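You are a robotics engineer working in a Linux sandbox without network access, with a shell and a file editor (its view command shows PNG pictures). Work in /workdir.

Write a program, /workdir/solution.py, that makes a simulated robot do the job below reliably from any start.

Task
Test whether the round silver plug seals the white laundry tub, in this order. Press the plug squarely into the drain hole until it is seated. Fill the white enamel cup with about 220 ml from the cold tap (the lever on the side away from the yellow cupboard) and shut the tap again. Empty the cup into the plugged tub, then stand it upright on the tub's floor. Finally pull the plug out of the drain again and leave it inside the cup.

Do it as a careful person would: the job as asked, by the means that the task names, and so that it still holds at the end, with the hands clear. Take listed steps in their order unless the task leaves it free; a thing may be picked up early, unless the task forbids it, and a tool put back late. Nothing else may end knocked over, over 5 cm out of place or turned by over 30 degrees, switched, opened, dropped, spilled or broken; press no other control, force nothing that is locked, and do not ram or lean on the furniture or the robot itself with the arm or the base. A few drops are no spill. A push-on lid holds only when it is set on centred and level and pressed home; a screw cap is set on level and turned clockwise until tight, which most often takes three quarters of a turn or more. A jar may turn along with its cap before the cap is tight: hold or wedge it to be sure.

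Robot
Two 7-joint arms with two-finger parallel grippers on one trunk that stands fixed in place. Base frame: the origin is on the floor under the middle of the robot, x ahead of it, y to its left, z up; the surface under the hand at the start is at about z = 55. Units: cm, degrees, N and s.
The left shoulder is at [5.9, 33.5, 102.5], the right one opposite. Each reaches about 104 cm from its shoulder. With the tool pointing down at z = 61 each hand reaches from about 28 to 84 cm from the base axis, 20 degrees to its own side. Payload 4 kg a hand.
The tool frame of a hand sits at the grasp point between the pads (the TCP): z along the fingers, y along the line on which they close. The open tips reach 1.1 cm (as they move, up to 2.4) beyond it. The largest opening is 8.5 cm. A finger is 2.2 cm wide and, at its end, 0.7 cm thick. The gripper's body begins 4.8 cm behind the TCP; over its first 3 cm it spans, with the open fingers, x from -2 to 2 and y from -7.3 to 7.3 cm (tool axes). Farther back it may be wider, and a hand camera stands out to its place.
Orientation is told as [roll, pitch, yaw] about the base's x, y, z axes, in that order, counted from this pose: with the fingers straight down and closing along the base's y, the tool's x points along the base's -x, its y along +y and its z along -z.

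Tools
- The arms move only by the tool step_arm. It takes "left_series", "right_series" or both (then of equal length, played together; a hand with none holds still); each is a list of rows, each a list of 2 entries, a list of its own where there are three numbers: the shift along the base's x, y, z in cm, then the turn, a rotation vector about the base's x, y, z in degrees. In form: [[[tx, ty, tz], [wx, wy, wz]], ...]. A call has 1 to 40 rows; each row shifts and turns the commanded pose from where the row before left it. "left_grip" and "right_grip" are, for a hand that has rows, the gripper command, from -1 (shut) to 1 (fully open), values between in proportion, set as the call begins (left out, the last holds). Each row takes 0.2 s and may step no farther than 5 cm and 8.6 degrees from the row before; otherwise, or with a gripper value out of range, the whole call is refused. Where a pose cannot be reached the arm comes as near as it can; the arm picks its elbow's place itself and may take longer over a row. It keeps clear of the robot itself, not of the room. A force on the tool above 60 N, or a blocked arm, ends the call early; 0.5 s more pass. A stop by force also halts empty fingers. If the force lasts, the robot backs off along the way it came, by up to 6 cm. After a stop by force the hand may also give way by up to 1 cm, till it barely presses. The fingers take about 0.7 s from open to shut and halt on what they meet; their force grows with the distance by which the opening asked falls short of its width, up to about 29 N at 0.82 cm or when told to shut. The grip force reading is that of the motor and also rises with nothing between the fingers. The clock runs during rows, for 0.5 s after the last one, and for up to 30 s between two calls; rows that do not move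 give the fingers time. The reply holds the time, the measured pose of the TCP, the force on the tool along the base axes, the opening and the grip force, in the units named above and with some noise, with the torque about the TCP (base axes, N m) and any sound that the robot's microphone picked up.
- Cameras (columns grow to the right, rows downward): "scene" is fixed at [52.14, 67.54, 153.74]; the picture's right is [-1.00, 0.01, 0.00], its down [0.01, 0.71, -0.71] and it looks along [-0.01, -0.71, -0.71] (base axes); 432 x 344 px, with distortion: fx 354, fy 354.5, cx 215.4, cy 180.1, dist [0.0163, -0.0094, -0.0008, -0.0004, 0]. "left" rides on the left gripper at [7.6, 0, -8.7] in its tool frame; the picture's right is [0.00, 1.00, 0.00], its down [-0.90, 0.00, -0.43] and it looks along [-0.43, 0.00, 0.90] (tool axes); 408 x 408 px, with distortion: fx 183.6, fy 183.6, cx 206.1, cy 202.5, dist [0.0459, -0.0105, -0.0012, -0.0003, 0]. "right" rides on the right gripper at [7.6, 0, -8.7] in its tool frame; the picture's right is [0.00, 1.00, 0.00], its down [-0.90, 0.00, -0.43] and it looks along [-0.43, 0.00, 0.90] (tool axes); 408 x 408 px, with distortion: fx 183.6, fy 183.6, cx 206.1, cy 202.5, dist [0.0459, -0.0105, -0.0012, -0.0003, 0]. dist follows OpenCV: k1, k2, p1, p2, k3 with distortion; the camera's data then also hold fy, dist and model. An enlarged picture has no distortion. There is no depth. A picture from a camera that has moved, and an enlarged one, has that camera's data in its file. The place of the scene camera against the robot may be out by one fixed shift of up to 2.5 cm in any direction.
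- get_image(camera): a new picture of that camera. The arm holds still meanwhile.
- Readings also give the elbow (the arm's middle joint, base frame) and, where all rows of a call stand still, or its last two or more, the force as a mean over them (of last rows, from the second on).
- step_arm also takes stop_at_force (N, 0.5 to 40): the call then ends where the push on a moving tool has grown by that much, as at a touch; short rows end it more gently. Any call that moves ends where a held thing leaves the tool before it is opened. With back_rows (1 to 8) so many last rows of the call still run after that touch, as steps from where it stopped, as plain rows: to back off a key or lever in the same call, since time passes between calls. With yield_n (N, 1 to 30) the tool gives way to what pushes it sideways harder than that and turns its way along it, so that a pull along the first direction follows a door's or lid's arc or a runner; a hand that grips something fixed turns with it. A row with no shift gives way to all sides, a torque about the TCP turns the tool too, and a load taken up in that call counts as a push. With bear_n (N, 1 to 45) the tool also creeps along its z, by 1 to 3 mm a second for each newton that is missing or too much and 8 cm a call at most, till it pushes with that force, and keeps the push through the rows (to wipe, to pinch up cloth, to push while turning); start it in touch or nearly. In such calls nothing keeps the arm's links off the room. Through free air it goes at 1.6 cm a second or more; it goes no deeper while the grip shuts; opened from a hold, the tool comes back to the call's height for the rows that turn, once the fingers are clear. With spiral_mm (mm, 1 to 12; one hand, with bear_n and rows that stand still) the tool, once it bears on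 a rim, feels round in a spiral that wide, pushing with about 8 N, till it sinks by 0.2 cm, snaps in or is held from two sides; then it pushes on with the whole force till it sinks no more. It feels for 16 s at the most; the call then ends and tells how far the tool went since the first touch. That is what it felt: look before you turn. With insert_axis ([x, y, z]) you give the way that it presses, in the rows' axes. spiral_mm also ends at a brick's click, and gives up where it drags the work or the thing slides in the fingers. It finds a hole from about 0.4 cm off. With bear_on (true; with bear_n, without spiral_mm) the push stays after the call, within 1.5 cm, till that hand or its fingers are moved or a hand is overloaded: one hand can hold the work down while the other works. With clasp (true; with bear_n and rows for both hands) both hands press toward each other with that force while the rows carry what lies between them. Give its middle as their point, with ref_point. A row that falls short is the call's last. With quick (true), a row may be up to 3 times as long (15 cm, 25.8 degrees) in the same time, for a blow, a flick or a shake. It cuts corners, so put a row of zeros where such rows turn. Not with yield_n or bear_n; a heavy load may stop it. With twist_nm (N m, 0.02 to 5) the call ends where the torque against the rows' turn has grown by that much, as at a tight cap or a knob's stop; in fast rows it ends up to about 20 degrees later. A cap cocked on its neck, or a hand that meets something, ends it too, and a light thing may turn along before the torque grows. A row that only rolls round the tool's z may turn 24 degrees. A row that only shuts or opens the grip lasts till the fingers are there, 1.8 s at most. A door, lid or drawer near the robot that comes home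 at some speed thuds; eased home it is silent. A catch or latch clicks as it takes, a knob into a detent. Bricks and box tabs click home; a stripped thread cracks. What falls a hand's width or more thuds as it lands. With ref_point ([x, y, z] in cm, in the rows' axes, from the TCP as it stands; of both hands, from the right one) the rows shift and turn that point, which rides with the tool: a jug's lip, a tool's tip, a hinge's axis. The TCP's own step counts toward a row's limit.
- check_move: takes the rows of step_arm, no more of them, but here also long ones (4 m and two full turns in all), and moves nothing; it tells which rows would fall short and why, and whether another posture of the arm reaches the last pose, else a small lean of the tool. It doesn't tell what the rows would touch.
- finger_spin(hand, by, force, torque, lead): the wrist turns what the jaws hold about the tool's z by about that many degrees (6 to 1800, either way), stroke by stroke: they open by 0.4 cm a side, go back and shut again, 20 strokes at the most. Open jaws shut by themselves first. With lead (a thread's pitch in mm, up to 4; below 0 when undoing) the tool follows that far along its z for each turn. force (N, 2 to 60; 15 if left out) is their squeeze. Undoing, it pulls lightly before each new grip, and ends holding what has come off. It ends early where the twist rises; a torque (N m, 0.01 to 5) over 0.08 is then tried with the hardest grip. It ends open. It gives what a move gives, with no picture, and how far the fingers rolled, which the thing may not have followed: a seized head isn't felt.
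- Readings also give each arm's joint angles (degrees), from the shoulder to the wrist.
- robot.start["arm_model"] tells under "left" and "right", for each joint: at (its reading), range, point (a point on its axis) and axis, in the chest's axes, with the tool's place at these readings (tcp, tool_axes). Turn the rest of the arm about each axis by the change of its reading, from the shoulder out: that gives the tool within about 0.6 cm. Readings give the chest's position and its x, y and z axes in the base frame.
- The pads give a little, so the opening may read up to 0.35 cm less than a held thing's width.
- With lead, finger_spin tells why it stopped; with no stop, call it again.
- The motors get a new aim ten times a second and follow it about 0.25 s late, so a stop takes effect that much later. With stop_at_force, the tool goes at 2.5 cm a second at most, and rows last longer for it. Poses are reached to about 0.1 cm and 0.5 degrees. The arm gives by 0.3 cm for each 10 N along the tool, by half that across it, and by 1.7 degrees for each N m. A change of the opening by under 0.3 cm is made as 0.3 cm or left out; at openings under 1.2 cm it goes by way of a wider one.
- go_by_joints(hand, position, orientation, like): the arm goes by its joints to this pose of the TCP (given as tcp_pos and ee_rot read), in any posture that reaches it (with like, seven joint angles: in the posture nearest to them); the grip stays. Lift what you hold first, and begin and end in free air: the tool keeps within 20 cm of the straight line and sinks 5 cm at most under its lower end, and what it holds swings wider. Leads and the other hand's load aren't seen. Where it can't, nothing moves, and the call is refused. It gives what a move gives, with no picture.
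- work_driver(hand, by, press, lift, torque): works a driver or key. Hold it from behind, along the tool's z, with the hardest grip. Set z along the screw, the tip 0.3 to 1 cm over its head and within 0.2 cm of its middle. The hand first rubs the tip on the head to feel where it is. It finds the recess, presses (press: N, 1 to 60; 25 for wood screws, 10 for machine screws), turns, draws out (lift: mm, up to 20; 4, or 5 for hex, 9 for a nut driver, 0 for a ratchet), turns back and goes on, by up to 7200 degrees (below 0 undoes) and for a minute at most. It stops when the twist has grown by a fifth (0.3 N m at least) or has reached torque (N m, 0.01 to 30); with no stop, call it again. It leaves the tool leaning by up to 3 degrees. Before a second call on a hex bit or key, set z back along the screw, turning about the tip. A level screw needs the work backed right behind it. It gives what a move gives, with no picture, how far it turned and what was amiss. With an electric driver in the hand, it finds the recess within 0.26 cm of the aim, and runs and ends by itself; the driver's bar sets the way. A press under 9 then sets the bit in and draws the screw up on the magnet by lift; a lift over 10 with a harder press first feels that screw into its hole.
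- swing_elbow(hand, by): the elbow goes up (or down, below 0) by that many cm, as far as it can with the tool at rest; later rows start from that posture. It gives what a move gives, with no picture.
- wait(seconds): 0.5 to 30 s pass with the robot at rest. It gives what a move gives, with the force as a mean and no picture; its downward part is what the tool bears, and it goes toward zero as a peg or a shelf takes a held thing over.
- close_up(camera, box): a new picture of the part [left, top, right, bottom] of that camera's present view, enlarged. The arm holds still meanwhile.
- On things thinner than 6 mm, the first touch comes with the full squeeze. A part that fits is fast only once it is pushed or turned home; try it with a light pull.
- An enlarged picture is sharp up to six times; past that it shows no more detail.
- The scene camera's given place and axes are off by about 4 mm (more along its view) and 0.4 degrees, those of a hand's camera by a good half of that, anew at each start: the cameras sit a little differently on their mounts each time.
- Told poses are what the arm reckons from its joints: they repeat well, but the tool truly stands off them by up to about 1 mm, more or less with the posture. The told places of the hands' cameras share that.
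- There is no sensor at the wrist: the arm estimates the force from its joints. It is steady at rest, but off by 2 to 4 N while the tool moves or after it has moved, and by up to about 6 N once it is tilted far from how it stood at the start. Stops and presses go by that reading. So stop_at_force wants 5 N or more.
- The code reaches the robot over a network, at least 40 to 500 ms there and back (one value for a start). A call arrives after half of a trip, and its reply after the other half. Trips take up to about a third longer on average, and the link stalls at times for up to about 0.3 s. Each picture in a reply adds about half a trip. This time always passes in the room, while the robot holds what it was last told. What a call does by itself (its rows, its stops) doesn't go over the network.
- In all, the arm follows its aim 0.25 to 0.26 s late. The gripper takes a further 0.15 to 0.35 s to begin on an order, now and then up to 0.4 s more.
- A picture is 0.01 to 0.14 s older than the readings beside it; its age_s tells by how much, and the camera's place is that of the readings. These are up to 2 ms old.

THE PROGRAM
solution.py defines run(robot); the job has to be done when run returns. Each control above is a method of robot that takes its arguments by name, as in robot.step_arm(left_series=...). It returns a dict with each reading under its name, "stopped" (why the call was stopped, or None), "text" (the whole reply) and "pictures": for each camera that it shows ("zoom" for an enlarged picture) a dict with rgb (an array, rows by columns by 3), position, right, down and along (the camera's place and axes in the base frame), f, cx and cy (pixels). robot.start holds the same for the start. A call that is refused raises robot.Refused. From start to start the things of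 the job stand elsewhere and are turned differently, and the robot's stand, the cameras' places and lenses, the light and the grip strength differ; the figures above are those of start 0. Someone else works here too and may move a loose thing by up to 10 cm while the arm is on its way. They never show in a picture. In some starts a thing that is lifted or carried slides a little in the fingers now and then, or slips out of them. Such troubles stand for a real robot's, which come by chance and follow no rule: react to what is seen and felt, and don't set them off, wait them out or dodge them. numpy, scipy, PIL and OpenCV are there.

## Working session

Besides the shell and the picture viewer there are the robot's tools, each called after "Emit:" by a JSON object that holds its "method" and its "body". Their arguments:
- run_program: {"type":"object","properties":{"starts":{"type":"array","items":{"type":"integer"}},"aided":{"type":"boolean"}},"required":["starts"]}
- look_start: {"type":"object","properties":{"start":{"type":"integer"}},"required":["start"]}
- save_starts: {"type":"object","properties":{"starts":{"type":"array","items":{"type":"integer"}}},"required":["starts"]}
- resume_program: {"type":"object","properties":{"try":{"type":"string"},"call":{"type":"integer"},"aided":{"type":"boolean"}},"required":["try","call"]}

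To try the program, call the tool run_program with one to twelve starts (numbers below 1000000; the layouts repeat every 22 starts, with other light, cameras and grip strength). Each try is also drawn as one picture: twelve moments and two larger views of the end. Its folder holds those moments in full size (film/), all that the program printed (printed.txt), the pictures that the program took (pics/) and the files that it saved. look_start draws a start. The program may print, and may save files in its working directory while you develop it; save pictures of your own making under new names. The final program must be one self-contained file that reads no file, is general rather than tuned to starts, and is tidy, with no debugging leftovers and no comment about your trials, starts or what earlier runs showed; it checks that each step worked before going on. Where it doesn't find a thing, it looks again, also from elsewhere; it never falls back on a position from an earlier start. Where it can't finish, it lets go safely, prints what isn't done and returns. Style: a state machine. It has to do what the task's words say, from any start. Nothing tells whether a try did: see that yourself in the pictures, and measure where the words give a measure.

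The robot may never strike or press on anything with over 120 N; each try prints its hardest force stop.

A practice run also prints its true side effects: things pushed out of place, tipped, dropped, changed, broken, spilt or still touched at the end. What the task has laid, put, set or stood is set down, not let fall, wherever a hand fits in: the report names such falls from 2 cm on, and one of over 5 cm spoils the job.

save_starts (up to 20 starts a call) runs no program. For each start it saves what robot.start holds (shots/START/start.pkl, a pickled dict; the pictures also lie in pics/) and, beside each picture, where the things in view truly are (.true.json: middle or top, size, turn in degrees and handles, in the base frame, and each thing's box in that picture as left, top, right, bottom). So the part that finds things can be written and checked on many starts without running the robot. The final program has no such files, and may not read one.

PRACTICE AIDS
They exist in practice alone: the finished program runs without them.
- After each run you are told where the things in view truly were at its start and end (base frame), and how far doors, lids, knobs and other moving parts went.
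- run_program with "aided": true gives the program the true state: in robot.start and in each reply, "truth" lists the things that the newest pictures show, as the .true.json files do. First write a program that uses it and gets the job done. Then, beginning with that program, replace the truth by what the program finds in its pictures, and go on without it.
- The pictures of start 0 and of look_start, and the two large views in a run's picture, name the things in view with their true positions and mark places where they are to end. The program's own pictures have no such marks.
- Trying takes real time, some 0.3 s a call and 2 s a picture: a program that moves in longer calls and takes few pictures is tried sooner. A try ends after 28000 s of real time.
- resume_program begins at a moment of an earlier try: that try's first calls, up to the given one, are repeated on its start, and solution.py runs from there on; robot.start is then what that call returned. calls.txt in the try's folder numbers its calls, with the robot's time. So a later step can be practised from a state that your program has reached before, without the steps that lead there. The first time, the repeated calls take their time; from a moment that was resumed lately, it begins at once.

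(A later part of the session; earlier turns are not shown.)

```bash
cd /workdir && cat src/a_head.py src/b_plan.py
```

```text
"""Leak test of a laundry tub: plug the drain, pour in a measured cup of cold water, unplug.

Lengths are in cm and angles in degrees. Once the tub has been found, everything is reckoned in
its frame: the origin on the ground under the drain, x toward the tap, y toward the hot side, z up.
A pose of a hand is (x, y, z, heading, lean, roll); see `attitude`.
"""
from collections import Counter, deque
from contextlib import suppress

import cv2
import numpy as np
from scipy import ndimage
from scipy.sparse.csgraph import dijkstra
from scipy.spatial.transform import Rotation

HANDS = ("left", "right")
CLEARANCE = 0.25                           # the least free space that a planned hand keeps
UP = np.array([0.0, 0.0, 1.0])
FINGERS_DOWN = np.diag([-1.0, 1.0, -1.0])  # the tool's axes at a reading of no roll, pitch or yaw
CAMERA = np.array([7.6, 0.0, -8.7])        # a hand camera's place in its tool frame
CAMERA_AXES = np.array([[0.0, 1.0, 0.0], [-0.903, 0.0, -0.43], [-0.43, 0.0, 0.903]])    # right, down, along

# The tub and its tap.
FLOOR, DECK = 55.0, 86.0
BASIN = (-24.7, 18.7, 25.2)                # front, back and half width of the floor
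SHELL = (-27.55, 33.75, 28.0)              # the same outside, with the deck
TAP_X, OUTLET_X, OUTLET_Z = 27.2, 8.2, 107.5
LEVER_PIVOT = np.array([TAP_X, 0.0, 91.0])
COLD_LEVER = np.array([TAP_X, -7.2, 97.5])
FLANGE_R = 4.5

# The plug and the cup.
PLUG_R, PLUG_HEIGHT, KNOB_Z = 3.4, 2.7, 2.2
BEAD_R, WALL_R, BORE_R = 4.33, 4.12, 3.95
CUP_HEIGHT, CUP_BOTTOM = 8.0, 0.4
RIM = FLOOR + CUP_HEIGHT
FILL_SPOT = np.array([OUTLET_X + 1.0, 0.0, FLOOR])
DRAIN = np.array([0.0, 0.0, FLOOR])
WANTED_ML = 220.0


class Setback(Exception):
    """A step did not work; `state` names the state to go on from, if not the same one."""

    def __init__(self, what, state=None):
        super().__init__(what)
        self.state = state


class NoWay(Setback):
    """The arms cannot do a movement as things stand."""


# ---------------------------------------------------------------- geometry

def turn(rotvec):
    return Rotation.from_rotvec(np.radians(rotvec)).as_matrix()


def bearing(angle):
    """Level unit vectors at these angles from x."""
    a = np.radians(angle)
    return np.stack([np.cos(a), np.sin(a), np.zeros_like(a)], -1)


def level(vectors):
    return vectors * [1, 1, 0]


def apart(a, b):
    return float(np.linalg.norm(level(a - b)))


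def wrapped(angle):
    return (angle + 180.0) % 360.0 - 180.0


def attitude(poses):
    """Tool axes: the fingers lean from straight down toward the heading, then roll about
    themselves. At roll 0 the camera is on the low side of the hand, at 180 on top."""
    a = np.asarray(poses, float)[..., 3:].reshape(-1, 3) * [1, -1, 1] + [0, 180, 0]
    return Rotation.from_euler("ZYZ", a, degrees=True).as_matrix().reshape(np.shape(poses)[:-1] + (3, 3))


def pose(position, heading, lean, roll):
    angles = np.stack(np.broadcast_arrays(heading, lean, roll), -1).astype(float)
    return np.concatenate(np.broadcast_arrays(np.asarray(position, float), angles), -1)


def pose_of(position, axes):
    heading, lean, roll = Rotation.from_matrix(axes).as_euler("ZYZ", degrees=True).T
    return pose(position, heading, 180 - lean, roll)


def shifted(poses, by):
    out = np.array(poses, float)
    out[..., :3] += by
    return out


def backed(poses, distance):
    """The poses drawn back along their fingers."""
    return shifted(poses, -attitude(poses)[..., 2] * distance)


def between(keys, cm=3.0, degrees=12.0):
    """Poses along the straight lines through key poses (..., keys, 6), and each one's leg."""
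    out, legs = [keys[..., 0, :]], [0]
    for leg in range(1, keys.shape[-2]):
        a, b = keys[..., leg - 1, :], keys[..., leg, :]
        span = np.linalg.norm((b - a)[..., :3], axis=-1).max(), np.abs((b - a)[..., 3:]).sum(-1).max()
        count = int(max(1, np.ceil(span[0] / cm), np.ceil(span[1] / degrees)))
        out += [a + (b - a) * k / count for k in range(1, count + 1)]
        legs += [leg] * count
    return np.stack(out, -2), np.array(legs)


def ring(radius, count):
    return radius * bearing(np.arange(count) * 360.0 / count)


def balls(centres, radius):
    centres = np.asarray(centres, float)
    return np.concatenate([centres, np.broadcast_to(radius, centres.shape[:-1])[..., None]], -1)


def placed(shape, position, axes):
    """Balls given in a moving frame, at each of its places."""
    centres = shape[..., :3] @ np.swapaxes(axes, -1, -2) + position[..., None, :]
    return np.concatenate([centres, np.broadcast_to(shape[..., 3:], centres.shape[:-1] + (1,))], -1)


def pad_reach(width):
    """How far the finger tips stand beyond the TCP at this opening."""
    return np.sqrt(5.715 ** 2 - (width / 2 - 0.49) ** 2) - 3.3


def hand_shape(width):
    """Balls that cover a hand with this opening, in its tool frame."""
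    tip, half = pad_reach(width), width / 2
    side = [(x, half + y, tip - z, r) for x in (-0.7, 0.7) for y, z, r in ((0.35, 0.4, 0.45), (0.5, 1.7, 0.6))]
    side += [(0, half + 0.8, tip - 3.1, 1.2), (0, half + 0.9, tip - 4.9, 1.7), (0, half + 2.2, tip - 5.1, 1.3),
             (0, half / 2 + 4.1, tip / 2 - 6.3, 1.3), (0, 5.7, -7.6, 1.5), (0, 2.5, -7.0, 2.6),
             (7.7, 0.8, -9.8, 2.7), (5.3, 2.4, -15.3, 3.0)]
    middle = [(0, 0, -4.8, 2.4), (0, 0, -9.5, 4.0), (-3.6, 0, -10, 2.6)]
    wrist = [(0, 0, z, 4.2) for z in (-13, -17, -21, -25)]
    return np.array(side + [(x, -y, z, r) for x, y, z, r in side] + middle + wrist, float)


def plug_shape(foot):
    return balls(foot + ring(PLUG_R - 0.5, 10) + UP, 0.5)


def cup_shape(foot, handle):
    body = [balls(foot + ring(BEAD_R - 1.5, 8) + z * UP, 1.7) for z in (2.3, 6.6)]
    return np.vstack(body + [balls([foot + 5.8 * bearing(handle) + 5.0 * UP], 2.0)])


# ---------------------------------------------------------------- the room

def box_distance(points, low, high):
    out = np.maximum(np.subtract(low, points, dtype=points.dtype), np.subtract(points, high, dtype=points.dtype))
    return np.linalg.norm(np.maximum(out, 0), axis=-1) + np.minimum(out.max(-1), 0)


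def rod_distance(points, a, b, radius):
    along = np.subtract(b, a)
    part = np.clip((points - a) @ along / (along @ along), 0, 1)
    return np.linalg.norm(points - a - part[..., None] * along, axis=-1) - radius


def tap_rods():
    reach = (TAP_X - OUTLET_X) / 2
    arch = [(TAP_X, 0, DECK)] + [(TAP_X - reach + reach * np.cos(a), 0, 112 + reach * np.sin(a))
                                 for a in np.linspace(0, np.pi, 6)] + [(OUTLET_X, 0, OUTLET_Z + 1)]
    return [(a, b, 1.5) for a, b in zip(arch, arch[1:])] + [
        ((TAP_X, 0, DECK), (TAP_X, 0, 93.5), 2.4), ((TAP_X, -6.3, 91), (TAP_X, 6.3, 91), 1.25),
        ((TAP_X, 6.4, 91), (TAP_X, 7.3, 98.4), 0.8), ((TAP_X, -6.4, 91), (TAP_X, -7.3, 98.4), 0.8)]


class Room:
    """What an arm has to keep clear of: the furniture, the robot's stand and loose `things` (balls)."""
    FAR = 8.0
    FURNITURE = [((-14, 88, 0), (40, 300, 300)), ((24, -67, 0), (40, -45, 300)), ((-30, -300, 0), (40, -73, 300))]

    def __init__(self, frame, things=(), water=False):
        self.frame = frame
        self.things = np.vstack([np.zeros((0, 4)), *things])
        self.rods = tap_rods() + [((OUTLET_X, 0, RIM), (OUTLET_X, 0, OUTLET_Z), 1.0)] * water

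    def gap(self, shape, headroom=1.0):
        """The free space round each of these balls, counted up to FAR. Heights are known better
        than places, so the space over the floor and the deck may count `headroom` times."""
        p, radius = shape[..., :3].reshape(-1, 3), shape[..., 3].ravel()
        inside = np.minimum(np.minimum(p[:, 0] - BASIN[0], BASIN[1] - p[:, 0]), BASIN[2] - np.abs(p[:, 1]))
        shell = box_distance(p, (SHELL[0], -SHELL[2], 0), (SHELL[1], SHELL[2], DECK))
        gap = np.where(inside > 0, np.hypot(inside, np.maximum(p[:, 2] - DECK, 0)), shell)
        gap = np.where((shell < p[:, 2] - DECK + 1e-6) & (inside <= 0), radius + (shell - radius) * headroom, gap)
        gap = np.minimum(np.minimum(gap, SHELL[1] - p[:, 0]), radius + (p[:, 2] - FLOOR - radius) * headroom)
        reach = radius + self.FAR
        near = np.abs(p[:, 1]) > 45 - reach
        for low, high in self.FURNITURE:
            gap[near] = np.minimum(gap[near], box_distance(p[near], low, high))
        near = (np.abs(p[:, 1]) < 8 + reach) & (p[:, 0] > OUTLET_X - 2 - reach) & (p[:, 2] < 124 + reach)
        gap[near] = np.minimum(gap[near], np.min([rod_distance(p[near], *rod) for rod in self.rods], 0))
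        if len(self.things):
            centres, sizes = self.things[:, :3], self.things[:, 3]
            near = box_distance(p, centres.min(0), centres.max(0)) < sizes.max() + reach
            square = (p[near] ** 2).sum(1)[:, None] + (centres ** 2).sum(1) - 2 * p[near] @ centres.T
            gap[near] = np.minimum(gap[near], (np.sqrt(np.maximum(square, 0)) - sizes).min(1))
        x, y, z = self.frame.to_base(p).T
        stand = np.minimum(np.hypot(np.maximum(x - 18, 0), np.maximum(z - 76, 0)), np.hypot(x, y) - 6)
        gap = np.minimum(gap, np.minimum(stand, x + 28))
        return np.minimum(gap - radius, self.FAR).reshape(shape.shape[:-1])


class Frame:
    """Where the tub stands in the robot's base frame."""

    def __init__(self, x=0.0, y=0.0, angle=0.0):
        self.origin, self.angle, self.axes = np.array([x, y, 0.0]), angle, turn(angle * UP)

    def to_base(self, points):
        return points @ self.axes.T + self.origin

    def from_base(self, points):
        return (points - self.origin) @ self.axes


# ---------------------------------------------------------------- the arms

class Arm:
    """The kinematics of one arm in the tub's frame; postures are rows of seven joint angles."""

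    def __init__(self, model, chest, chest_axes, frame):
        axes = np.array(chest_axes, float) @ frame.axes
        self.zero = np.array(model["at"], float)
        self.low, self.high = np.array(model["range"], float).T
        self.points = frame.from_base(np.array(chest, float)) + np.array(model["point"] + [model["tcp"]]) @ axes
        self.axes = np.array(model["axis"]) @ axes
        self.axes /= np.linalg.norm(self.axes, axis=1, keepdims=True)
        self.tool = Rotation.from_matrix((np.array(model["tool_axes"]) @ axes).T).as_matrix()
        self.cross = np.array([np.cross(np.eye(3), axis) for axis in self.axes])

    def forward(self, postures):
        """The TCP, the tool's axes, and the joints' points and axes."""
        angles = np.radians(np.atleast_2d(postures) - self.zero)[..., None, None]
        turned = np.broadcast_to(np.eye(3), (len(angles), 3, 3))
        points, axes = [np.broadcast_to(self.points[0], (len(angles), 3))], []
        for i, k in enumerate(self.cross):
            axes.append(turned @ self.axes[i])
            turned = turned @ (np.eye(3) + np.sin(angles[:, i]) * k + (1 - np.cos(angles[:, i])) * (k @ k))
            points.append(points[-1] + turned @ (self.points[i + 1] - self.points[i]))
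        return points[7], turned @ self.tool, np.stack(points[:7], 1), np.stack(axes, 1)

    def reach(self, postures, position, axes, steps):
        """Moves the joints as little as it can toward tool poses, like the arm's own controller.
        Gives the postures and what is left of the way."""
        for step in range(steps + 1):
            tcp, tool, points, joint_axes = self.forward(postures)
            rest = np.c_[(position - tcp) / 30, Rotation.from_matrix(axes @ np.swapaxes(tool, 1, 2)).as_rotvec()]
            if step == steps:
                return postures, 30 * np.linalg.norm(rest, axis=1)
            rates = np.concatenate([np.cross(joint_axes, tcp[:, None] - points) / 30, joint_axes], 2)
            damped = np.swapaxes(rates, 1, 2) @ rates + 1e-3 * np.eye(6)
            move = (rates @ np.linalg.solve(damped, rest[..., None]))[..., 0]
            move *= np.minimum(1, 0.5 / (np.abs(move).max(1, keepdims=True) + 1e-9))
            postures = np.clip(postures + np.degrees(move), self.low, self.high)

    def links(self, postures):
        """Balls that cover the arm from the shoulder to the wrist, with the TCP and the tool's axes."""
        tcp, tool, points, _ = self.forward(postures)
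        shoulder, elbow, wrist = points[:, 1:2], points[:, 3:4], points[:, 5:6]
        part = np.linspace(0.2, 1, 5)[:, None]
        centres = np.concatenate([shoulder + (elbow - shoulder) * part[1:], elbow + (wrist - elbow) * part], 1)
        return balls(centres, [6, 6, 6.5, 7.5, 6.5, 5.5, 5, 5, 6]), tcp, tool

    def base(self):
        return balls(self.points[1] - np.outer([0, 8, 16, 24], UP), 6.5)

    def body(self, posture, width):
        links, tcp, tool = self.links(posture)
        return np.vstack([self.base(), links[0], placed(hand_shape(width), tcp, tool)[0]])

    def slack(self, postures):
        """The least room that any joint has left."""
        return np.minimum(postures - self.low, self.high - postures).min(-1)

    def link_gap(self, links, room, hand):
        """The least free space round the links, also between the upper arm and the hand."""
        upper = np.concatenate([np.broadcast_to(self.base(), (len(links), 4, 4)), links[:, :3]], 1)
        ends = np.concatenate([links[:, -1:], hand[:, ::3]], 1)
        spans = np.linalg.norm(upper[:, None, :, :3] - ends[:, :, None, :3], axis=-1)
        return np.minimum(room.gap(links).min(1), (spans - upper[:, None, :, 3] - ends[..., 3:]).min((1, 2)) - 2)

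    def natural(self, wrists, rng):
        """Random postures with the elbow up that roughly face these places of the wrist."""
        low, high = [-45, -20, -70, 40, -130, -100, -150], [45, 70, 70, 130, 130, 100, 150]
        postures = rng.uniform(low, high, (len(wrists), 7))
        toward, ahead = wrists - self.points[1], np.cross(self.axes[1], UP)
        swing = np.degrees(np.arctan2(toward[:, 1], toward[:, 0]) - np.arctan2(ahead[1], ahead[0]))
        postures[:, 0] += wrapped(self.zero[0] + self.axes[0, 2] * swing)
        return np.clip(postures, self.low, self.high)


# ---------------------------------------------------------------- planning

class Options:
    """Ways to do one movement: key poses (n, keys, 6) with a cost for each way. `load` (balls,
    as they stand at the key `taken`) rides in the hand from there to the key `left`."""

    def __init__(self, keys, cost, width, load=None, taken=0, left=0, clearance=CLEARANCE):
        self.keys, self.cost, self.width = np.stack(keys, 1), np.array(cost, float), width
        self.load, self.taken, self.left, self.clearance = load, taken, left, clearance

    def shape(self, rows, leg):
        hand = np.broadcast_to(hand_shape(self.width), (len(rows),) + hand_shape(self.width).shape)
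        if self.load is None or not self.taken < leg <= self.left:
            return hand
        grasp = self.keys[rows, self.taken]
        axes = np.swapaxes(attitude(grasp), 1, 2)
        return np.concatenate([hand, placed(self.load, -(axes @ grasp[:, :3, None])[..., 0], axes)], 1)


def crowding(gap, wanted):
    return np.maximum(1 - gap / wanted, 0) ** 2


def rehearse(arm, room, options, rows, postures):
    """Plays these options from these first postures; gives a cost for each, infinite where it fails."""
    path, legs = between(options.keys[rows])
    axes, postures = attitude(path), postures.copy()
    worst, alive = np.zeros((4, len(rows))), np.arange(len(rows))
    for step, leg in enumerate(legs):
        q, miss = arm.reach(postures[alive], path[alive, step, :3], axes[alive, step], 3)
        links, tcp, tool = arm.links(q)
        gap, slack = arm.link_gap(links, room, placed(hand_shape(options.width), tcp, tool)), arm.slack(q)
        odd = crowding(np.abs(q[:, 1]), 15) + crowding(np.abs(q[:, 5]), 20) + crowding(q[:, 3], 35)
        jump = np.abs(q - postures[alive]).max(1)
        worst[:, alive] = np.maximum(worst[:, alive], [crowding(gap, 7), crowding(slack, 30), odd, jump / 60])
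        postures[alive] = q
        alive = alive[(miss < 0.3) & (gap > 1.0) & (slack > 5) & (jump < 35)]
        if not len(alive):
            break
    cost = np.full(len(rows), np.inf)
    cost[alive] = np.array([6, 3, 1.5, 1]) @ worst[:, alive]
    return cost


def screen(arm, room, options):
    """The cost of options for the hand alone; infinite where it is out of reach, touches or
    was not tried because there are enough."""
    wrists = options.keys[..., :3] - 31 * attitude(options.keys)[..., 2]
    stretch = np.linalg.norm(wrists - arm.points[1], axis=-1)
    guess = options.cost + 2 * crowding(73 - stretch.max(1), 8)
    waiting = np.flatnonzero((stretch.max(1) < 72.5) & (stretch.min(1) > 26) & np.isfinite(guess))
    waiting = waiting[np.argsort(guess[waiting] + 3 * (waiting * 0.618 % 1))]
    cost = np.full(len(guess), np.inf)
    for first in range(0, len(waiting), 500):
        rows = waiting[first:first + 500]
        path, legs = between(options.keys[rows], 3.0, 15.0)
        alive, total, least = np.arange(len(rows)), np.zeros(len(rows)), np.full(len(rows), Room.FAR)
        for step in np.argsort(np.arange(len(legs)) * 0.618 % 1):
            at = path[alive, step]
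            gap = room.gap(placed(options.shape(rows[alive], legs[step]), at[:, :3], attitude(at)), headroom=4).min(1)
            total[alive] += crowding(gap, 5) / len(legs)
            least[alive] = np.minimum(least[alive], gap)
            alive = alive[gap > options.clearance]
            if not len(alive):
                break
        cost[rows[alive]] = (guess[rows] + 4 * total + 3 * crowding(least, 2.5))[alive]
        if np.isfinite(cost).sum() > 300:
            break
    return cost


def best_ways(arm, room, options, posture, rng, count=8):
    """The cheapest options for this arm that differ well, each as (cost, row, first posture)."""
    cost = screen(arm, room, options)
    rows = np.argsort(cost + rng.uniform(0, 1.5, len(cost)))[:min(160, np.isfinite(cost).sum())]
    if not len(rows):
        return []
    rows = np.resize(rows, min(1600, 60 * len(rows)))
    first, axes = options.keys[rows, 0], attitude(options.keys[rows, 0])
    seeds = arm.natural(first[:, :3] - 31 * axes[..., 2], rng)
    seeds[:len(rows) // 8] = posture
    seeds, miss = arm.reach(seeds, first[:, :3], axes, 24)
    good = (miss < 0.1) & (arm.slack(seeds) > 8)
    rows, seeds = rows[good], seeds[good]
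    if not len(rows):
        return []
    cost = cost[rows] + rehearse(arm, room, options, rows, seeds) + joint_distance(seeds, posture) / 150
    ways = []
    while len(ways) < count and np.isfinite(cost).any():
        best = cost.argmin()
        ways.append((cost[best], rows[best], seeds[best]))
        cost[joint_distance(seeds, seeds[best]) < 20 + 8 * len(ways)] = np.inf
    return ways


def joint_distance(a, b):
    return np.linalg.norm((a - b) * [1, 1, 0.8, 0.8, 0.5, 0.5, 0.3], axis=-1)


def route(arm, room, shape, start, goal, rng):
    """Postures that lead from start to goal in straight, free lines of the joints, or None."""
    def gaps(postures):
        links, tcp, tool = arm.links(postures)
        hand = placed(shape, tcp, tool)
        return np.minimum(arm.link_gap(links, room, hand), room.gap(hand).min(1))

    ends = np.array([start, goal])
    allowed = gaps(ends) - 0.3

    def free(postures):
        eased = allowed + 0.1 * joint_distance(postures[:, None], ends)
        return gaps(postures) > np.minimum(eased.min(1), 3.5)

    mix = rng.choice([0, 1, 0.3, 0.5, 0.7], (700, 1))
    spread = rng.uniform(5, 45, (700, 1)) * [1, 1, 1, 1, 1.5, 1.2, 1.5]
    nodes = np.clip(start + mix * (goal - start) + spread * rng.normal(size=(700, 7)), arm.low + 10, arm.high - 10)
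    nodes = np.vstack([ends, nodes[gaps(nodes) > np.minimum(4.5, allowed.min() + 2)][:200]])
    length = joint_distance(nodes[:, None], nodes) + 10
    checked = np.zeros(length.shape, bool)
    for _ in range(900):
        before = dijkstra(length, indices=0, return_predecessors=True)[1]
        if before[1] < 0:
            return None
        chain = [1]
        while chain[-1]:
            chain.append(before[chain[-1]])
        for a, b in zip(chain, chain[1:]):
            if not checked[a, b]:
                checked[a, b] = checked[b, a] = True
                if not free(np.linspace(nodes[a], nodes[b], int(length[a, b] / 2.5))).all():
                    length[a, b] = length[b, a] = 0
                    break
        else:
            return nodes[chain[::-1]]
    return None


# ---------------------------------------------------------------- the robot

def other(hand):
    return HANDS[1 - HANDS.index(hand)]


class Body:
    """The robot's controls and readings in the tub's frame, and its planned movements."""

    def __init__(self, robot):
        self.robot, self.readings = robot, dict(robot.start)
        self.rng = np.random.default_rng(0)
        self.rest = {}
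        self.set_frame(Frame())

    def set_frame(self, frame):
        start = self.robot.start
        self.frame = frame
        self.arms = {hand: Arm(start["arm_model"][hand], start["chest position"], start["chest axes"], frame)
                     for hand in HANDS}

    def call(self, control, **arguments):
        try:
            reply = getattr(self.robot, control)(**arguments)
        except self.robot.Refused as refusal:
            raise Setback(f"{control} was refused: {refusal}") from None
        self.readings.update(reply)
        return reply

    def tcp(self, hand):
        return self.frame.from_base(np.array(self.readings[hand + "_tcp_pos"]))

    def axes(self, hand):
        turned = Rotation.from_euler("xyz", self.readings[hand + "_ee_rot"], degrees=True).as_matrix()
        return self.frame.axes.T @ turned @ FINGERS_DOWN

    def posture(self, hand):
        return np.array(self.readings[hand + "_joint angles"], float)

    def width(self, hand):
        return self.readings[hand + "_width"]

    def force(self, hand):
        return np.array(self.readings[hand + "_wrist_force"]) @ self.frame.axes

    def clock(self):
        return self.readings["clock"]

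    def picture(self, hand, points):
        """A picture from a hand's camera, enlarged so that these points just fit in."""
        lens = self.robot.start["pictures"][hand]
        size = len(lens["rgb"])
        seen = (points - self.tcp(hand) - self.axes(hand) @ CAMERA) @ self.axes(hand) @ CAMERA_AXES.T
        pixels = np.clip(lens["f"] * seen[:, :2] / np.maximum(seen[:, 2:], 1) + [lens["cx"], lens["cy"]], 0, size)
        half = np.clip(np.ptp(pixels, axis=0).max() / 2 + 3, size / 12, size / 2)
        middle = np.clip((pixels.min(0) + pixels.max(0)) / 2, half, size - half)
        box = [int(edge) for edge in (*(middle - half), *(middle + half))]
        return Picture(self.call("close_up", camera=hand, box=box)["pictures"]["zoom"], self.frame)

    def wait(self, seconds):
        self.call("wait", seconds=float(np.clip(seconds, 0.5, 30)))

    def grip(self, hand, width):
        """Drives the fingers to this opening; 0 squeezes with all force."""
        self.call("step_arm", **{hand + "_series": [[[0, 0, 0], [0, 0, 0]]] * 3, hand + "_grip": width / 4.25 - 1})

    def step(self, hand, shifts, turns, **options):
        """Runs rows given in the tub's frame; tells why they were stopped, if they were."""
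        rows = np.stack([shifts, turns], 1) @ self.frame.axes.T
        for first in range(0, len(rows), 40):
            stopped = self.call("step_arm", **{hand + "_series": rows[first:first + 40].tolist()}, **options)["stopped"]
            if stopped:
                return stopped
        return None

    def nudge(self, hand, shift, cm=1.0, **options):
        count = int(np.linalg.norm(shift) / cm) + 1
        return self.step(hand, np.tile(np.divide(shift, count), (count, 1)), np.zeros((count, 3)), **options)

    def bear(self, hand, way, newtons):
        """Pushes that way with this force for a moment."""
        still = np.zeros((12, 3))
        self.step(hand, still, still, bear_n=newtons, insert_axis=(self.frame.axes @ way).tolist())

    def press(self, hand, newtons):
        """Presses straight down, giving way sideways as the arm bends, and comes back along the
        same steps so as not to drag anything. Tells whether the force was reached."""
        rest, push, steps = self.force(hand), np.zeros(3), []
        while push[2] < newtons and len(steps) < 9:
            steps.append(0.08 * level(push) - np.clip((newtons - push[2]) / 15, 0.2, 0.6) * UP)
            self.nudge(hand, steps[-1], cm=0.3)
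            push = self.force(hand) - rest
        self.step(hand, np.repeat(steps[::-1], 2, 0) / -2, np.zeros((2 * len(steps), 3)))
        return push[2] >= newtons

    def follow(self, hand, keys, cm=2.0, degrees=5.0, **options):
        """Goes from where the hand is through these key poses, and checks that it has arrived."""
        path = between(np.atleast_2d(keys), cm, degrees)[0]
        points = np.vstack([self.tcp(hand), path[:, :3]])
        axes = np.concatenate([[self.axes(hand)], attitude(path)])
        shifts = np.diff(points, axis=0)
        turns = np.degrees(Rotation.from_matrix(axes[1:] @ np.swapaxes(axes[:-1], 1, 2)).as_rotvec())
        parts = np.ceil(np.maximum(np.linalg.norm(shifts, axis=1) / cm, np.linalg.norm(turns, axis=1) / degrees) - 0.01)
        parts = np.maximum(parts, 1).astype(int)
        stopped = self.step(hand, *(np.repeat(rows / parts[:, None], parts, 0) for rows in (shifts, turns)), **options)
        if stopped or np.linalg.norm(self.tcp(hand) - points[-1]) > 1.5:
            raise Setback(f"the {hand} hand did not get through: {stopped or 'it fell short'}")

    def withdraw(self, hand):
        """Draws a hand back and up, away from whatever lies at its fingers, as far as there is room."""
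        tcp, tool = self.tcp(hand), self.axes(hand)
        ways = np.array([9 * UP, 6 * UP - 4 * tool[:, 2], 2 * UP - 8 * tool[:, 2], -8 * tool[:, 2]])
        path = tcp + ways[:, None] * np.linspace(0.1, 1, 10)[:, None]
        gaps = Room(self.frame).gap(placed(hand_shape(self.width(hand)), path, tool)).min(2)
        best = (np.minimum(gaps, 2).sum(1) + 5 * np.minimum(gaps.min(1), 0.5)).argmax()
        self.nudge(hand, ways[best] * np.cumprod(gaps[best] > min(gaps[best, 0], 0.5) - 0.2).mean(), stop_at_force=15)

    def travel(self, hand, goal, things):
        """Takes an arm to a posture by its joints, round everything; tells whether there is a way."""
        arm, beside = self.arms[hand], other(hand)
        room = Room(self.frame, [*things, self.arms[beside].body(self.posture(beside), self.width(beside))])
        stops = route(arm, room, hand_shape(self.width(hand)), self.posture(hand), goal, self.rng)
        if stops is None:
            return False
        for a, b in zip(stops, stops[1:]):
            count = int(np.ceil(joint_distance(a, b) / 35))
            for posture in np.linspace(a, b, count + 1)[1:]:
                tcp, tool = (value[0] for value in arm.forward(posture)[:2])
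                angles = Rotation.from_matrix(self.frame.axes @ tool @ FINGERS_DOWN).as_euler("xyz", degrees=True)
                reply = self.call("go_by_joints", hand=hand, position=self.frame.to_base(tcp).tolist(),
                                  orientation=angles.tolist(), like=posture.tolist())
                if reply["stopped"] or joint_distance(self.posture(hand), posture) > 20:
                    raise Setback(f"the {hand} arm did not get through: {reply['stopped'] or 'it went astray'}")
        return True

    def rest_posture(self, hand):
        """A posture drawn back toward the shoulder, out of the other arm's way."""
        if hand not in self.rest:
            wanted = np.array([22.0, 38.0 if hand == "left" else -38.0, 112.0])
            offset = self.rng.normal(0, 5, (300, 3))
            keys = [pose(self.frame.from_base(wanted + offset), self.rng.uniform(-180, 180, 300), 0, 0)]
            options = Options(keys, np.linalg.norm(offset, axis=1) / 5, 3.0)
            ways = best_ways(self.arms[hand], Room(self.frame), options, self.posture(hand), self.rng)
            self.rest[hand] = ways[0][2] if ways else self.posture(hand)
        return self.rest[hand]

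    def park(self, hand, things):
        goal = self.rest_posture(hand)
        if joint_distance(self.posture(hand), goal) > 15 and not self.travel(hand, goal, things):
            raise Setback(f"there is no free way to draw the {hand} arm back")

    def engage(self, options, things, aims=(), busy=None, water=False):
        """Picks the best hand and option, parks the other arm and travels to the first key pose.
        `things` stay in the way throughout, `aims` until then. With `busy`, a hand and the balls
        of the room that its arm needs, that arm stays where it is."""
        ways, rooms = [], {}
        if options.load is not None:
            options.load[:, 3] -= np.maximum(0.5 - Room(self.frame, things).gap(options.load, headroom=4), 0)
        for hand in [other(busy[0])] if busy else HANDS:
            beside = busy[1] if busy else self.arms[other(hand)].body(self.rest_posture(other(hand)), 4.0)
            rooms[hand] = Room(self.frame, [*things, beside], water)
            found = best_ways(self.arms[hand], rooms[hand], options, self.posture(hand), self.rng)
            ways += [(*way, hand) for way in found]
        for _, row, posture, hand in sorted(ways, key=lambda way: way[0]):
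            if not busy:
                self.park(other(hand), [*things, *aims])
            if abs(self.width(hand) - options.width) > 0.3:
                self.grip(hand, options.width)
            if self.travel(hand, posture, [*things, *aims]) and np.isfinite(
                    rehearse(self.arms[hand], rooms[hand], options, [row], self.posture(hand)[None])[0]):
                return hand, options.keys[row].copy()
        raise NoWay("no free way was found")
```

```bash
cd /workdir && cat src/c_moves.py src/d_see.py
```

```text
# ---------------------------------------------------------------- the movements of the job

WAYS = 12000            # options drawn for each movement
PLUG_OPENING, CUP_OPENING, LEVER_OPENING = 3.8, 3.0, 4.0
LEVER_ANGLE = 7.2       # opens the tap to a thin, straight stream


def scatter(rng, low, high):
    return rng.uniform(low, high, (WAYS,) + np.shape(low))


def at_height(poses, z):
    out = np.array(poses, float)
    out[..., 2] = z
    return out


def path_length(keys):
    return sum(np.linalg.norm((b - a)[:, :3], axis=1) for a, b in zip(keys, keys[1:]))


def view_options(rng, room, target, distances, slants, spread, earlier=()):
    """Poses from which a hand's camera sees `spread` cm round the target, clear of its own fingers
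    and, if it can be done, well away from the `earlier` places of a camera."""
    distance, slant = scatter(rng, *distances), scatter(rng, *slants)
    line = attitude(pose(target, scatter(rng, -180, 180), slant, scatter(rng, -180, 180)))
    axes, camera = line @ turn([0, 7, 0]), target - line[..., 2] * distance[:, None]
    part = np.linspace(0.12, 1, 12)[:, None] * (distance / (distance + 1.25 * spread))[:, None, None]
    sight = balls(camera[:, None] + (target - camera)[:, None] * part, spread * part[..., 0])
    cost = 2 * crowding(distances[1] - distance, 15)
    cost += sum(8 * crowding(np.linalg.norm(camera - place, axis=1), 20) for place in earlier)
    cost[room.gap(sight, headroom=100).min(1) < 0.5] = np.inf
    return Options([pose_of(camera - axes @ CAMERA, axes)], cost, 1.5)


def knob_grasps(rng, room, foot, leans, depth, clearance=CLEARANCE):
    """Grasps on the plug's knob at which the open hand is clear of the room."""
    heading, lean, roll = scatter(rng, -180, 180), scatter(rng, *leans), rng.choice([0, 180], WAYS)
    height = KNOB_Z - scatter(rng, 0, 0.3) * (lean > 55)
    grasp = backed(pose(foot + height[:, None] * UP, heading, lean, roll), depth)
    free = room.gap(placed(hand_shape(PLUG_OPENING), grasp[:, :3], attitude(grasp)), headroom=4).min(1) > clearance
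    if not free.any():
        raise NoWay("there is no room for the fingers at the plug")
    return rng.choice(grasp[free], WAYS)


def view_slant(poses):
    """How far from straight down a hand's camera looks at what lies ahead of the fingers."""
    return np.abs(poses[:, 4] + 22 * np.cos(np.radians(poses[:, 5])))


def plug_options(rng, room, foot, goal, leans, clearance):
    """Keys: look, grasp, lifted, drawn out, two on the way, over the goal, set down, look."""
    grasp, lift = knob_grasps(rng, room, foot, leans, 1.6, clearance), scatter(rng, 0.1, 1.0)
    lifted = shifted(grasp, lift[:, None] * UP)
    down = shifted(grasp, goal - foot)
    down[:, 3] += rng.normal(0, 50, WAYS).clip(-110, 110)
    over = shifted(down, 5 * UP)
    rise, drawn = rng.choice([0, 0.3, 2, 10], WAYS), scatter(rng, 0, 7) * (foot[2] > RIM)
    out = shifted(lifted, rise[:, None] * UP - bearing(grasp[:, 3]) * drawn[:, None])
    high, low = (0.7 * grasp + 0.3 * down), (0.2 * grasp + 0.8 * down)
    if foot[2] > down[0, 2] + 10:
        high[:, :3] = np.c_[scatter(rng, [0, -17], [12, 17]), out[:, 2]]
        low[:, :3] = high[:, :3] * [0.5, 0.8, 0] + scatter(rng, FLOOR + 12, FLOOR + 20)[:, None] * UP
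    else:
        high, low = out, at_height(over, np.maximum(out[:, 2], over[:, 2]))
    keys = [backed(grasp, 11), grasp, lifted, out, high, low, over, down, backed(down, 11)]
    cost = (grasp[:, 4] / 35) ** 2 + (view_slant(grasp) / 60) ** 2 + path_length(keys) / 40
    cost += np.abs(down[:, 3] - grasp[:, 3]) / 120 + (rise < 1) + 4 * crowding(lift, 0.8)
    return Options(keys, cost, PLUG_OPENING, plug_shape(foot), 1, 7, clearance)


def press_options(rng, foot):
    """Keys: over the knob, and on it with the shut finger tips."""
    lean = scatter(rng, 0, 10) * (scatter(rng, 0, 1) < 0.5)
    on = backed(pose(foot + PLUG_HEIGHT * UP, scatter(rng, -180, 180), lean, rng.choice([0, 180], WAYS)), pad_reach(0))
    return Options([shifted(on, 10 * UP), on], lean / 3, 0.0)


def stow_options(rng, room, foot, cup_foot):
    """Keys: look, grasp, lifted, over the cup."""
    grasp = knob_grasps(rng, room, foot, (0, 4), 1.9)
    lifted = shifted(grasp, (CUP_HEIGHT + 1.5) * UP)
    over = shifted(lifted, level(cup_foot - foot))
    over[:, 3] += rng.normal(0, 20, WAYS)
    cost = grasp[:, 4] / 4 + np.abs(over[:, 3] - grasp[:, 3]) / 120
    return Options([backed(grasp, 11), grasp, lifted, over], cost, PLUG_OPENING, plug_shape(foot), 1, 3)


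def wall_grasps(rng, foot, handle, leans):
    """Grasps astride the cup's wall, the side of the cup that each takes, and what each costs.
    The part of the pads that is under the rim is centred where the wall runs along them."""
    side, lean = scatter(rng, -180, 180), scatter(rng, *leans)
    heading = side + rng.choice([-90, 90], WAYS)
    slope = np.radians(lean)
    depth = 3.55 * np.cos(slope) - 0.95 * np.sin(slope)
    ahead = 0.5 * depth * np.tan(slope)
    tips = foot + (WALL_R - 0.2 - 0.4 * np.sin(slope))[:, None] * bearing(side) + ahead[:, None] * bearing(heading)
    tips[:, 2] += CUP_HEIGHT - depth
    grasp = backed(pose(tips, heading, lean, rng.choice([0, 180], WAYS)), pad_reach(1))
    off_handle = np.abs(wrapped(side - handle))
    cost = 4 * crowding(off_handle, 130) + (view_slant(grasp) / 60) ** 2
    return grasp, side, np.where(off_handle < 55 + lean / 3, np.inf, cost)


def moved_round(grasp, foot, goal, angle):
    """The grasp on a thing that has been taken from `foot` to `goal` and turned by `angle`."""
    out = grasp.copy()
    out[:, :3] = goal + Rotation.from_rotvec(np.radians(angle)[:, None] * UP).apply(grasp[:, :3] - foot)
    out[:, 3] += angle
    return out


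def above(grasp):
    return shifted(backed(grasp, 4), 6 * UP)


def landing(foot, grasp, down):
    """Where a thing that is grasped at `foot` stands when the hand is at `down`."""
    return down[:3] + turn((down[3] - grasp[3]) * UP) @ (foot - grasp[:3])


def standing_room(rng, shoulder):
    """Places for the cup beside the drain, and a cost for those that upright fingers hardly reach."""
    places = DRAIN + scatter(rng, 11.5, 16)[:, None] * bearing(scatter(rng, 50, 310))
    return places, 10 * crowding(70 - np.linalg.norm(level(places - shoulder), axis=1), 10)


def carry_options(rng, foot, handle, goal, dislike=0):
    """Keys: look, over the wall, grasp, lifted, on the way, over the goal, set down, clear, look."""
    grasp, side, cost = wall_grasps(rng, foot, handle, (0, 30))
    angle = rng.normal(0, 60, WAYS).clip(-150, 150)
    down = moved_round(grasp, foot, goal, angle)
    lift = scatter(rng, 3.5, 5)[:, None] * UP
    way = shifted((grasp + down) / 2, lift + level(rng.normal(0, 5, (WAYS, 3))))
    keys = [above(grasp), shifted(grasp, 4.5 * UP), grasp, shifted(grasp, lift), way,
            shifted(down, lift), down, shifted(down, 4.5 * UP), above(down)]
    cost += (grasp[:, 4] / 25) ** 2 + path_length(keys) / 30 + np.abs(angle) / 150 + dislike
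    return Options(keys, cost + handle_cost(goal, handle + angle), CUP_OPENING, cup_shape(foot, handle), 2, 6)


def handle_cost(foot, handle):
    """The cost of a handle that points toward the drain."""
    toward_drain = np.degrees(np.arctan2(-foot[..., 1], -foot[..., 0]))
    return 6 * crowding(np.abs(wrapped(handle - toward_drain)), 110)


def pour_options(rng, foot, handle, goal, dislike):
    """Keys: look, over the wall, grasp, lifted, ready, tipped, ready, over the goal, set down, clear, look.
    The cup is taken with leaning fingers, so that half a roll of the hand tips it past level."""
    grasp, side, cost = wall_grasps(rng, foot, handle, (36, 44))
    angle = rng.normal(0, 35, WAYS)
    place = scatter(rng, [-14, -16, FLOOR + 2], [12, 16, FLOOR + 25])
    ready = moved_round(grasp, foot, place, angle)
    tipped = ready.copy()
    tipped[:, 4] = 115 - grasp[:, 4]
    tipped[:, 5] += 180 * np.sign(np.sin(np.radians(side - grasp[:, 3])))
    turned = angle + rng.normal(0, 25, WAYS)
    down = moved_round(grasp, foot, goal, turned)
    lift = 4.5 * UP
    keys = [above(grasp), shifted(grasp, lift), grasp, shifted(grasp, lift), ready, tipped, ready,
            shifted(down, 6.5 * UP), down, shifted(down, lift), above(down)]
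    cost += (place[:, 2] - FLOOR) / 8 + path_length(keys) / 60 + handle_cost(goal, handle + turned) / 2 + dislike
    return Options(keys, cost, CUP_OPENING, cup_shape(foot, handle), 2, 8)


def lever_options(rng):
    """Keys: look, and grasp on the cold lever from the front."""
    heading, lean = scatter(rng, -12, 32), scatter(rng, 55, 92)
    grasp = backed(pose(COLD_LEVER, heading, lean, rng.choice([0, 180], WAYS)), scatter(rng, 0.6, 1.2)[:, None])
    return Options([backed(grasp, 8), grasp], (heading / 25) ** 2 + ((lean - 80) / 30) ** 2, LEVER_OPENING)


# ---------------------------------------------------------------- seeing

def dashes(corners, spacing):
    """An outline: short dashes (n, 2, 3) along the line through these corners."""
    corners = np.asarray(corners, float)
    length = np.r_[0, np.cumsum(np.linalg.norm(np.diff(corners, axis=0), axis=1))]
    at = np.arange(spacing / 2, length[-1], spacing)[:, None] + [0, 0.01]
    return np.stack([np.interp(at, length, corners[:, axis]) for axis in range(3)], -1)


def hoop(radius, height, count=30):
    """The outline of a level circle."""
    return radius * bearing(np.arange(count)[:, None] * 360.0 / count + [0, 0.5]) + height * UP


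def oblong(front, back, half, height, spacing):
    corners = (back, -half), (back, half), (front, half), (front, -half), (back, -half)
    return dashes([(x, y, height) for x, y in corners], spacing)


class Round:
    """A round thing: its circles as (radius, height), and the least score at which it counts as seen."""

    def __init__(self, name, circles, least, navy=False):
        self.name, self.least, self.navy = name, least, navy
        self.outline = np.array([hoop(*circle) for circle in circles])
        self.radius, self.height = np.max(circles, 0)

    def score(self, picture, feet, cm, near):
        """How well it shows, upright, at each of these places. A navy bead lies between its circles."""
        outlines = self.outline + feet[:, None, None, None]
        circles = picture.match(outlines, cm, near).mean(2)
        if self.navy:
            return (circles.mean(1) + picture.navy(outlines[..., 0, :].mean(1), cm, near).mean(1)) / 2
        return (2 * circles.mean(1) + circles.min(1)) / 3


class Fallen(Round):
    """A round thing that has tipped over and rests with its axis at `tilt` from upright. It lies at
    (x, y, heading): the middle of its first circle, which touches the floor, and where its top points."""

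    def __init__(self, name, circles, least, tilt, navy=False):
        super().__init__(name, circles, least, navy)
        self.circles, self.tilt = np.array(circles), tilt

    def frames(self, lies, tilt):
        """Its foot and its axes at each of these lies, with this tilt."""
        radius, height = self.circles[0]
        axes = turn(lies[..., 2:] * UP) @ turn([0, tilt, 0])
        return level(lies) + (FLOOR + radius * np.sin(np.radians(tilt))) * UP - height * axes[..., 2], axes

    def score(self, picture, lies, cm, near):
        """How well it shows at each of these lies; an end that faces away shows only its near half."""
        feet, axes = self.frames(lies, self.tilt)
        outlines = feet[:, None, None, None] + self.outline @ np.swapaxes(axes, 1, 2)[:, None, None]
        eye = np.einsum("ni,nij->nj", picture.position - feet, axes)[:, None, None]
        points, (radius, height) = self.outline[:, :, 0], self.circles.T[..., None]
        shown = (eye[..., 2] - height) * (height - 1) > 0
        shown = shown | ((level(eye) * points).sum(-1) > radius ** 2) | (not self.navy)
        found = picture.match(outlines, cm, near)
        if self.navy:
            found[:, 0] = (found[:, 0] + picture.navy(outlines[:, 0, :, 0], cm, near)) / 2
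        return ((found * shown).sum(2) / (shown.sum(2) + 1)).mean(1)


FLANGE = Round("drain", [(FLANGE_R, 0.0)], 0.3)
OPEN_DRAIN = Round("drain", [(2.05, 0.08), (3.05, 0.0), (FLANGE_R, 0.0)], 0.48)
PLUG = Round("plug", [(PLUG_R, 0.3), (2.72, 0.62), (0.95, 2.3)], 0.24)
CUP = Round("cup", [(BEAD_R - 0.18, CUP_HEIGHT - 0.15), (BEAD_R + 0.09, CUP_HEIGHT - 0.05)], 0.35, navy=True)
FALLEN_PLUG = Fallen("plug", [(PLUG_R, 0.2), (2.9, 0.85), (0.5, 0.85)], 0.3, tilt=139)
FALLEN_CUP = Fallen("cup", [(BEAD_R, CUP_HEIGHT - 0.1), (4.0, 0.15)], 0.3, tilt=88, navy=True)
HANDLE_LINE = dashes([(4.7, 0, 7.2), (5.5, 0, 7.25), (6.4, 0, 6.8), (7.05, 0, 6.0), (7.1, 0, 5.1)], 0.15)
TUB_OUTLINE = np.vstack([oblong(-27.7, 32.0, 28.0, DECK, 6), oblong(-26.8, 20.2, 27.1, DECK, 6),
                         oblong(-25.2, 18.7, 25.7, FLOOR, 12), hoop(FLANGE_R, FLOOR, 12)])


class Picture:
    """A picture with its camera placed in a frame."""

    def __init__(self, data, frame):
        self.data, self.rgb = data, data["rgb"].astype(np.float32)
        self.position = frame.from_base(np.array(data["position"], float))
        self.axes = np.array([data["right"], data["down"], data["along"]], float) @ frame.axes
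        self.light = cv2.GaussianBlur(np.sqrt(self.rgb.mean(2) + 5), (0, 0), 0.9)
        self.edges, self.smeared = self.thin_edges(), {}

    def thin_edges(self):
        """The edges, without those of soft shadows, as complex numbers of twice their angle."""
        gx, gy = (np.int16(100 * cv2.Sobel(self.light, cv2.CV_32F, *order)) for order in ((1, 0), (0, 1)))
        slope = np.hypot(gx, gy)
        grain = np.median(slope) + 8
        thin = cv2.Canny(gx, gy, 2 * grain, 3.5 * grain, L2gradient=True) > 0
        sharp = slope > 1.25 * np.minimum(cv2.GaussianBlur(slope, (0, 0), 2.5), 12 * grain)
        return (thin & sharp) * np.exp(2j * np.arctan2(gy, gx))

    def pixels(self, points):
        seen = (points - self.position) @ self.axes.T
        depth = np.maximum(seen[..., 2], 1e-3)
        x, y = np.clip(seen[..., 0] / depth, -1.8, 1.8), np.clip(seen[..., 1] / depth, -1.8, 1.8)
        if "dist" in self.data:
            k1, k2, p1, p2, k3 = self.data["dist"]
            square = x * x + y * y
            scale = 1 + square * (k1 + square * (k2 + square * k3))
            x, y = (x * scale + 2 * p1 * x * y + p2 * (square + 2 * x * x),
                    y * scale + p1 * (square + 2 * y * y) + 2 * p2 * x * y)
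        lens = self.data
        return np.stack([lens["f"] * x + lens["cx"], lens.get("fy", lens["f"]) * y + lens["cy"]], -1)

    def sample(self, image, points):
        """Values of a one-channel image of this picture where these points show."""
        pixels = self.pixels(points)
        return ndimage.map_coordinates(image, [pixels[..., 1], pixels[..., 0]], order=1)

    def size(self, cm, near):
        """The size in pixels, at least about one, of a length at the point `near`."""
        return max(0.8, round(4 * cm * self.data["f"] / np.linalg.norm(near - self.position)) / 4)

    def match(self, outlines, cm, near):
        """For each dash of these outlines: up to 1 where an edge runs along it, within about `cm`."""
        blur = self.size(cm, near)
        if ("edges", blur) not in self.smeared:
            field = ndimage.gaussian_filter(self.edges, blur) * blur * 2.5
            self.smeared["edges", blur] = field / np.maximum(np.abs(field), 1)
        pixels = self.pixels(outlines)
        way = (pixels[..., 1, :] - pixels[..., 0, :]) @ [1, 1j]
        found = ndimage.map_coordinates(self.smeared["edges", blur], [pixels[..., 0, 1], pixels[..., 0, 0]], order=1)
        return -(found * way.conj() / (way + 1e-12)).real

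    def navy(self, points, cm, near):
        """For each point: about 1 where it lies within `cm` of a thin navy line."""
        blur = self.size(cm, near)
        if ("navy", blur) not in self.smeared:
            green, blue = (cv2.GaussianBlur(self.rgb[..., k], (0, 0), 0.7) + 15 for k in (1, 2))
            tint = np.log(blue / green)
            line = np.clip((tint - np.median(tint) - 0.02) / 0.08, 0, 1)
            gain = np.hypot(1, 2.5 * blur / self.size(0.3, near))
            self.smeared["navy", blur] = gain * cv2.GaussianBlur(line, (0, 0), blur)
        return np.minimum(self.sample(self.smeared["navy", blur], points), 1.5)


def search(score, middle, reach, step, finest, count):
    """The values round `middle` at which `score(values, cm)` peaks, with their scores, the best
    first: a grid with this step for each value, then finer and finer grids round its peaks."""
    def grid(reach, step):
        ticks = [np.arange(-round(r / s), round(r / s) + 1) * s for r, s in zip(reach, step)]
        return np.stack(np.meshgrid(*ticks, indexing="ij"), -1)

    step = np.array(step, float)
    values = middle + grid(reach, step)
    flat = values.reshape(-1, len(step))
    scores = [score(part, max(0.6 * step[0], finest)) for part in np.array_split(flat, len(flat) // 2000 + 1)]
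    scores = np.concatenate(scores).reshape(values.shape[:-1])
    peaks = np.flatnonzero(scores >= ndimage.maximum_filter(scores, 3))
    found = []
    for best in flat[peaks[np.argsort(-scores.flat[peaks])[:count]]]:
        for size in 0.6 ** np.arange(1, 3 + np.log(finest / step[0]) / np.log(0.6)):
            tried = best + grid(step * size, step * size).reshape(-1, len(step))
            best = tried[score(tried, max(0.6 * size * step[0], finest)).argmax()]
        found.append((best, score(best[None], finest)[0]))
    return sorted(found, key=lambda pair: -pair[1])


def spun(points, angles):
    """Points (m, k, 3) turned about z by each of these angles."""
    return np.einsum("nij,mkj->nmki", turn(angles[:, None] * UP), points)


def tub_in(pictures, middle, reach, step):
    """The tub's x, y and angle in the pictures' frame, and its score."""
    def score(values, cm):
        outlines = spun(TUB_OUTLINE, values[:, 2]) + level(values)[:, None, None]
        return sum(picture.match(outlines, cm, level(middle) + DECK * UP).mean(1) for picture in pictures)

    return search(score, middle, reach, (step, step, 2 * step), 0.25, 12)[0]


def standing(picture, thing, guess, reach):
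    """Places within `reach` (x, y) of the guess where an upright thing may stand, with their scores."""
    def score(values, cm):
        return thing.score(picture, np.insert(values, 2, guess[2], 1), cm, guess)

    step = 0.2 if max(reach) < 4 else 0.4
    found = search(score, guess[:2], reach, (step, step), 0.04, 8)
    return [(np.append(place, guess[2]), quality) for place, quality in found]


def spot(picture, thing, guess, reach=2.5):
    """The foot of an upright thing near the guess, or None. An open drain is not taken for the plug."""
    foot, quality = standing(picture, thing, guess, (reach, reach))[0]
    if quality < thing.least:
        return None
    if thing is PLUG and apart(foot, DRAIN) < 3 and spot(picture, OPEN_DRAIN, DRAIN, 1.0) is not None:
        return None
    return foot


def lying(picture, thing, guess, reach):
    """The lie within `reach` (x, y, heading) of the guess at which a fallen thing shows best, and its score."""
    def score(lies, cm):
        return thing.score(picture, lies, cm, level(guess) + FLOOR * UP)

    step = 0.3 if reach[0] < 4 else 0.8
    return search(score, guess, reach, (step, step, 18 * step), 0.05, 12)[0]


def held_plug_in(picture, foot):
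    """The foot of the held plug: it is expected at `foot`, but may have slid in the fingers."""
    def score(slides, cm):
        unlikely = np.linalg.norm(slides / [10, 10, 12], axis=1) + 0.3 * np.maximum(slides[:, 2], 0)
        return PLUG.score(picture, foot + slides, cm, foot) - unlikely

    slide, quality = search(score, -0.6 * UP, (1.2, 1.2, 1.2), (0.2, 0.2, 0.3), 0.05, 6)[0]
    return foot + slide if quality > 0.6 * PLUG.least else foot


def handle_in(picture, foot):
    """Which way the handle of the upright cup points, and by how much that beats any other way.
    The handle is a white strip with an edge along both sides."""
    angles = np.arange(0.0, 360.0, 1.5)
    left, middle, right = (spun(HANDLE_LINE + [0, y, 0], angles) + foot for y in (0.63, 0, -0.63))
    rays = middle[:, :, 0] - picture.position
    at_rim = picture.position + rays * (foot[2] + CUP_HEIGHT - picture.position[2]) / rays[..., 2:]
    shown = np.linalg.norm(level(at_rim - foot), axis=-1) > BEAD_R + 0.3
    light = picture.sample(picture.light, middle[:, :, 0])
    weight = shown * np.clip((light / np.median(light) - 0.8) / 0.17, 0, 1) / (shown.sum(1, keepdims=True) + 4)
    sides = np.array([(np.maximum(picture.match(side, 0.12, foot), 0) * weight).sum(1) for side in (left, right)])
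    scores = sides.min(0) + 0.3 * sides.max(0)
    best = angles[scores.argmax()]
    return best, scores.max() - scores[np.abs(wrapped(angles - best)) > 25].max()


def water_volume(picture, foot):
    """The ml in the upright cup, from the height of the water's blue-green edge on the far inner wall."""
    far = np.degrees(np.arctan2(*(foot - picture.position)[1::-1]))
    heights = np.arange(-0.3, CUP_HEIGHT - CUP_BOTTOM - 0.5, 0.05)
    wall = foot + BORE_R * bearing(far + np.arange(-50, 51, 2.0)) + (CUP_BOTTOM + heights)[:, None, None] * UP
    red, green, blue = np.moveaxis(picture.rgb + 3, -1, 0)
    tint = np.median(picture.sample(np.log((green + blue) / (2 * red)), wall), 1)
    step = np.convolve(tint, np.r_[-np.ones(6), 0, np.ones(6)] / 6, "valid")
    if step.max() < 0.03:
        return 0.0
    return max(0.0, np.pi * BORE_R ** 2 * heights[6 + step.argmax()])
```

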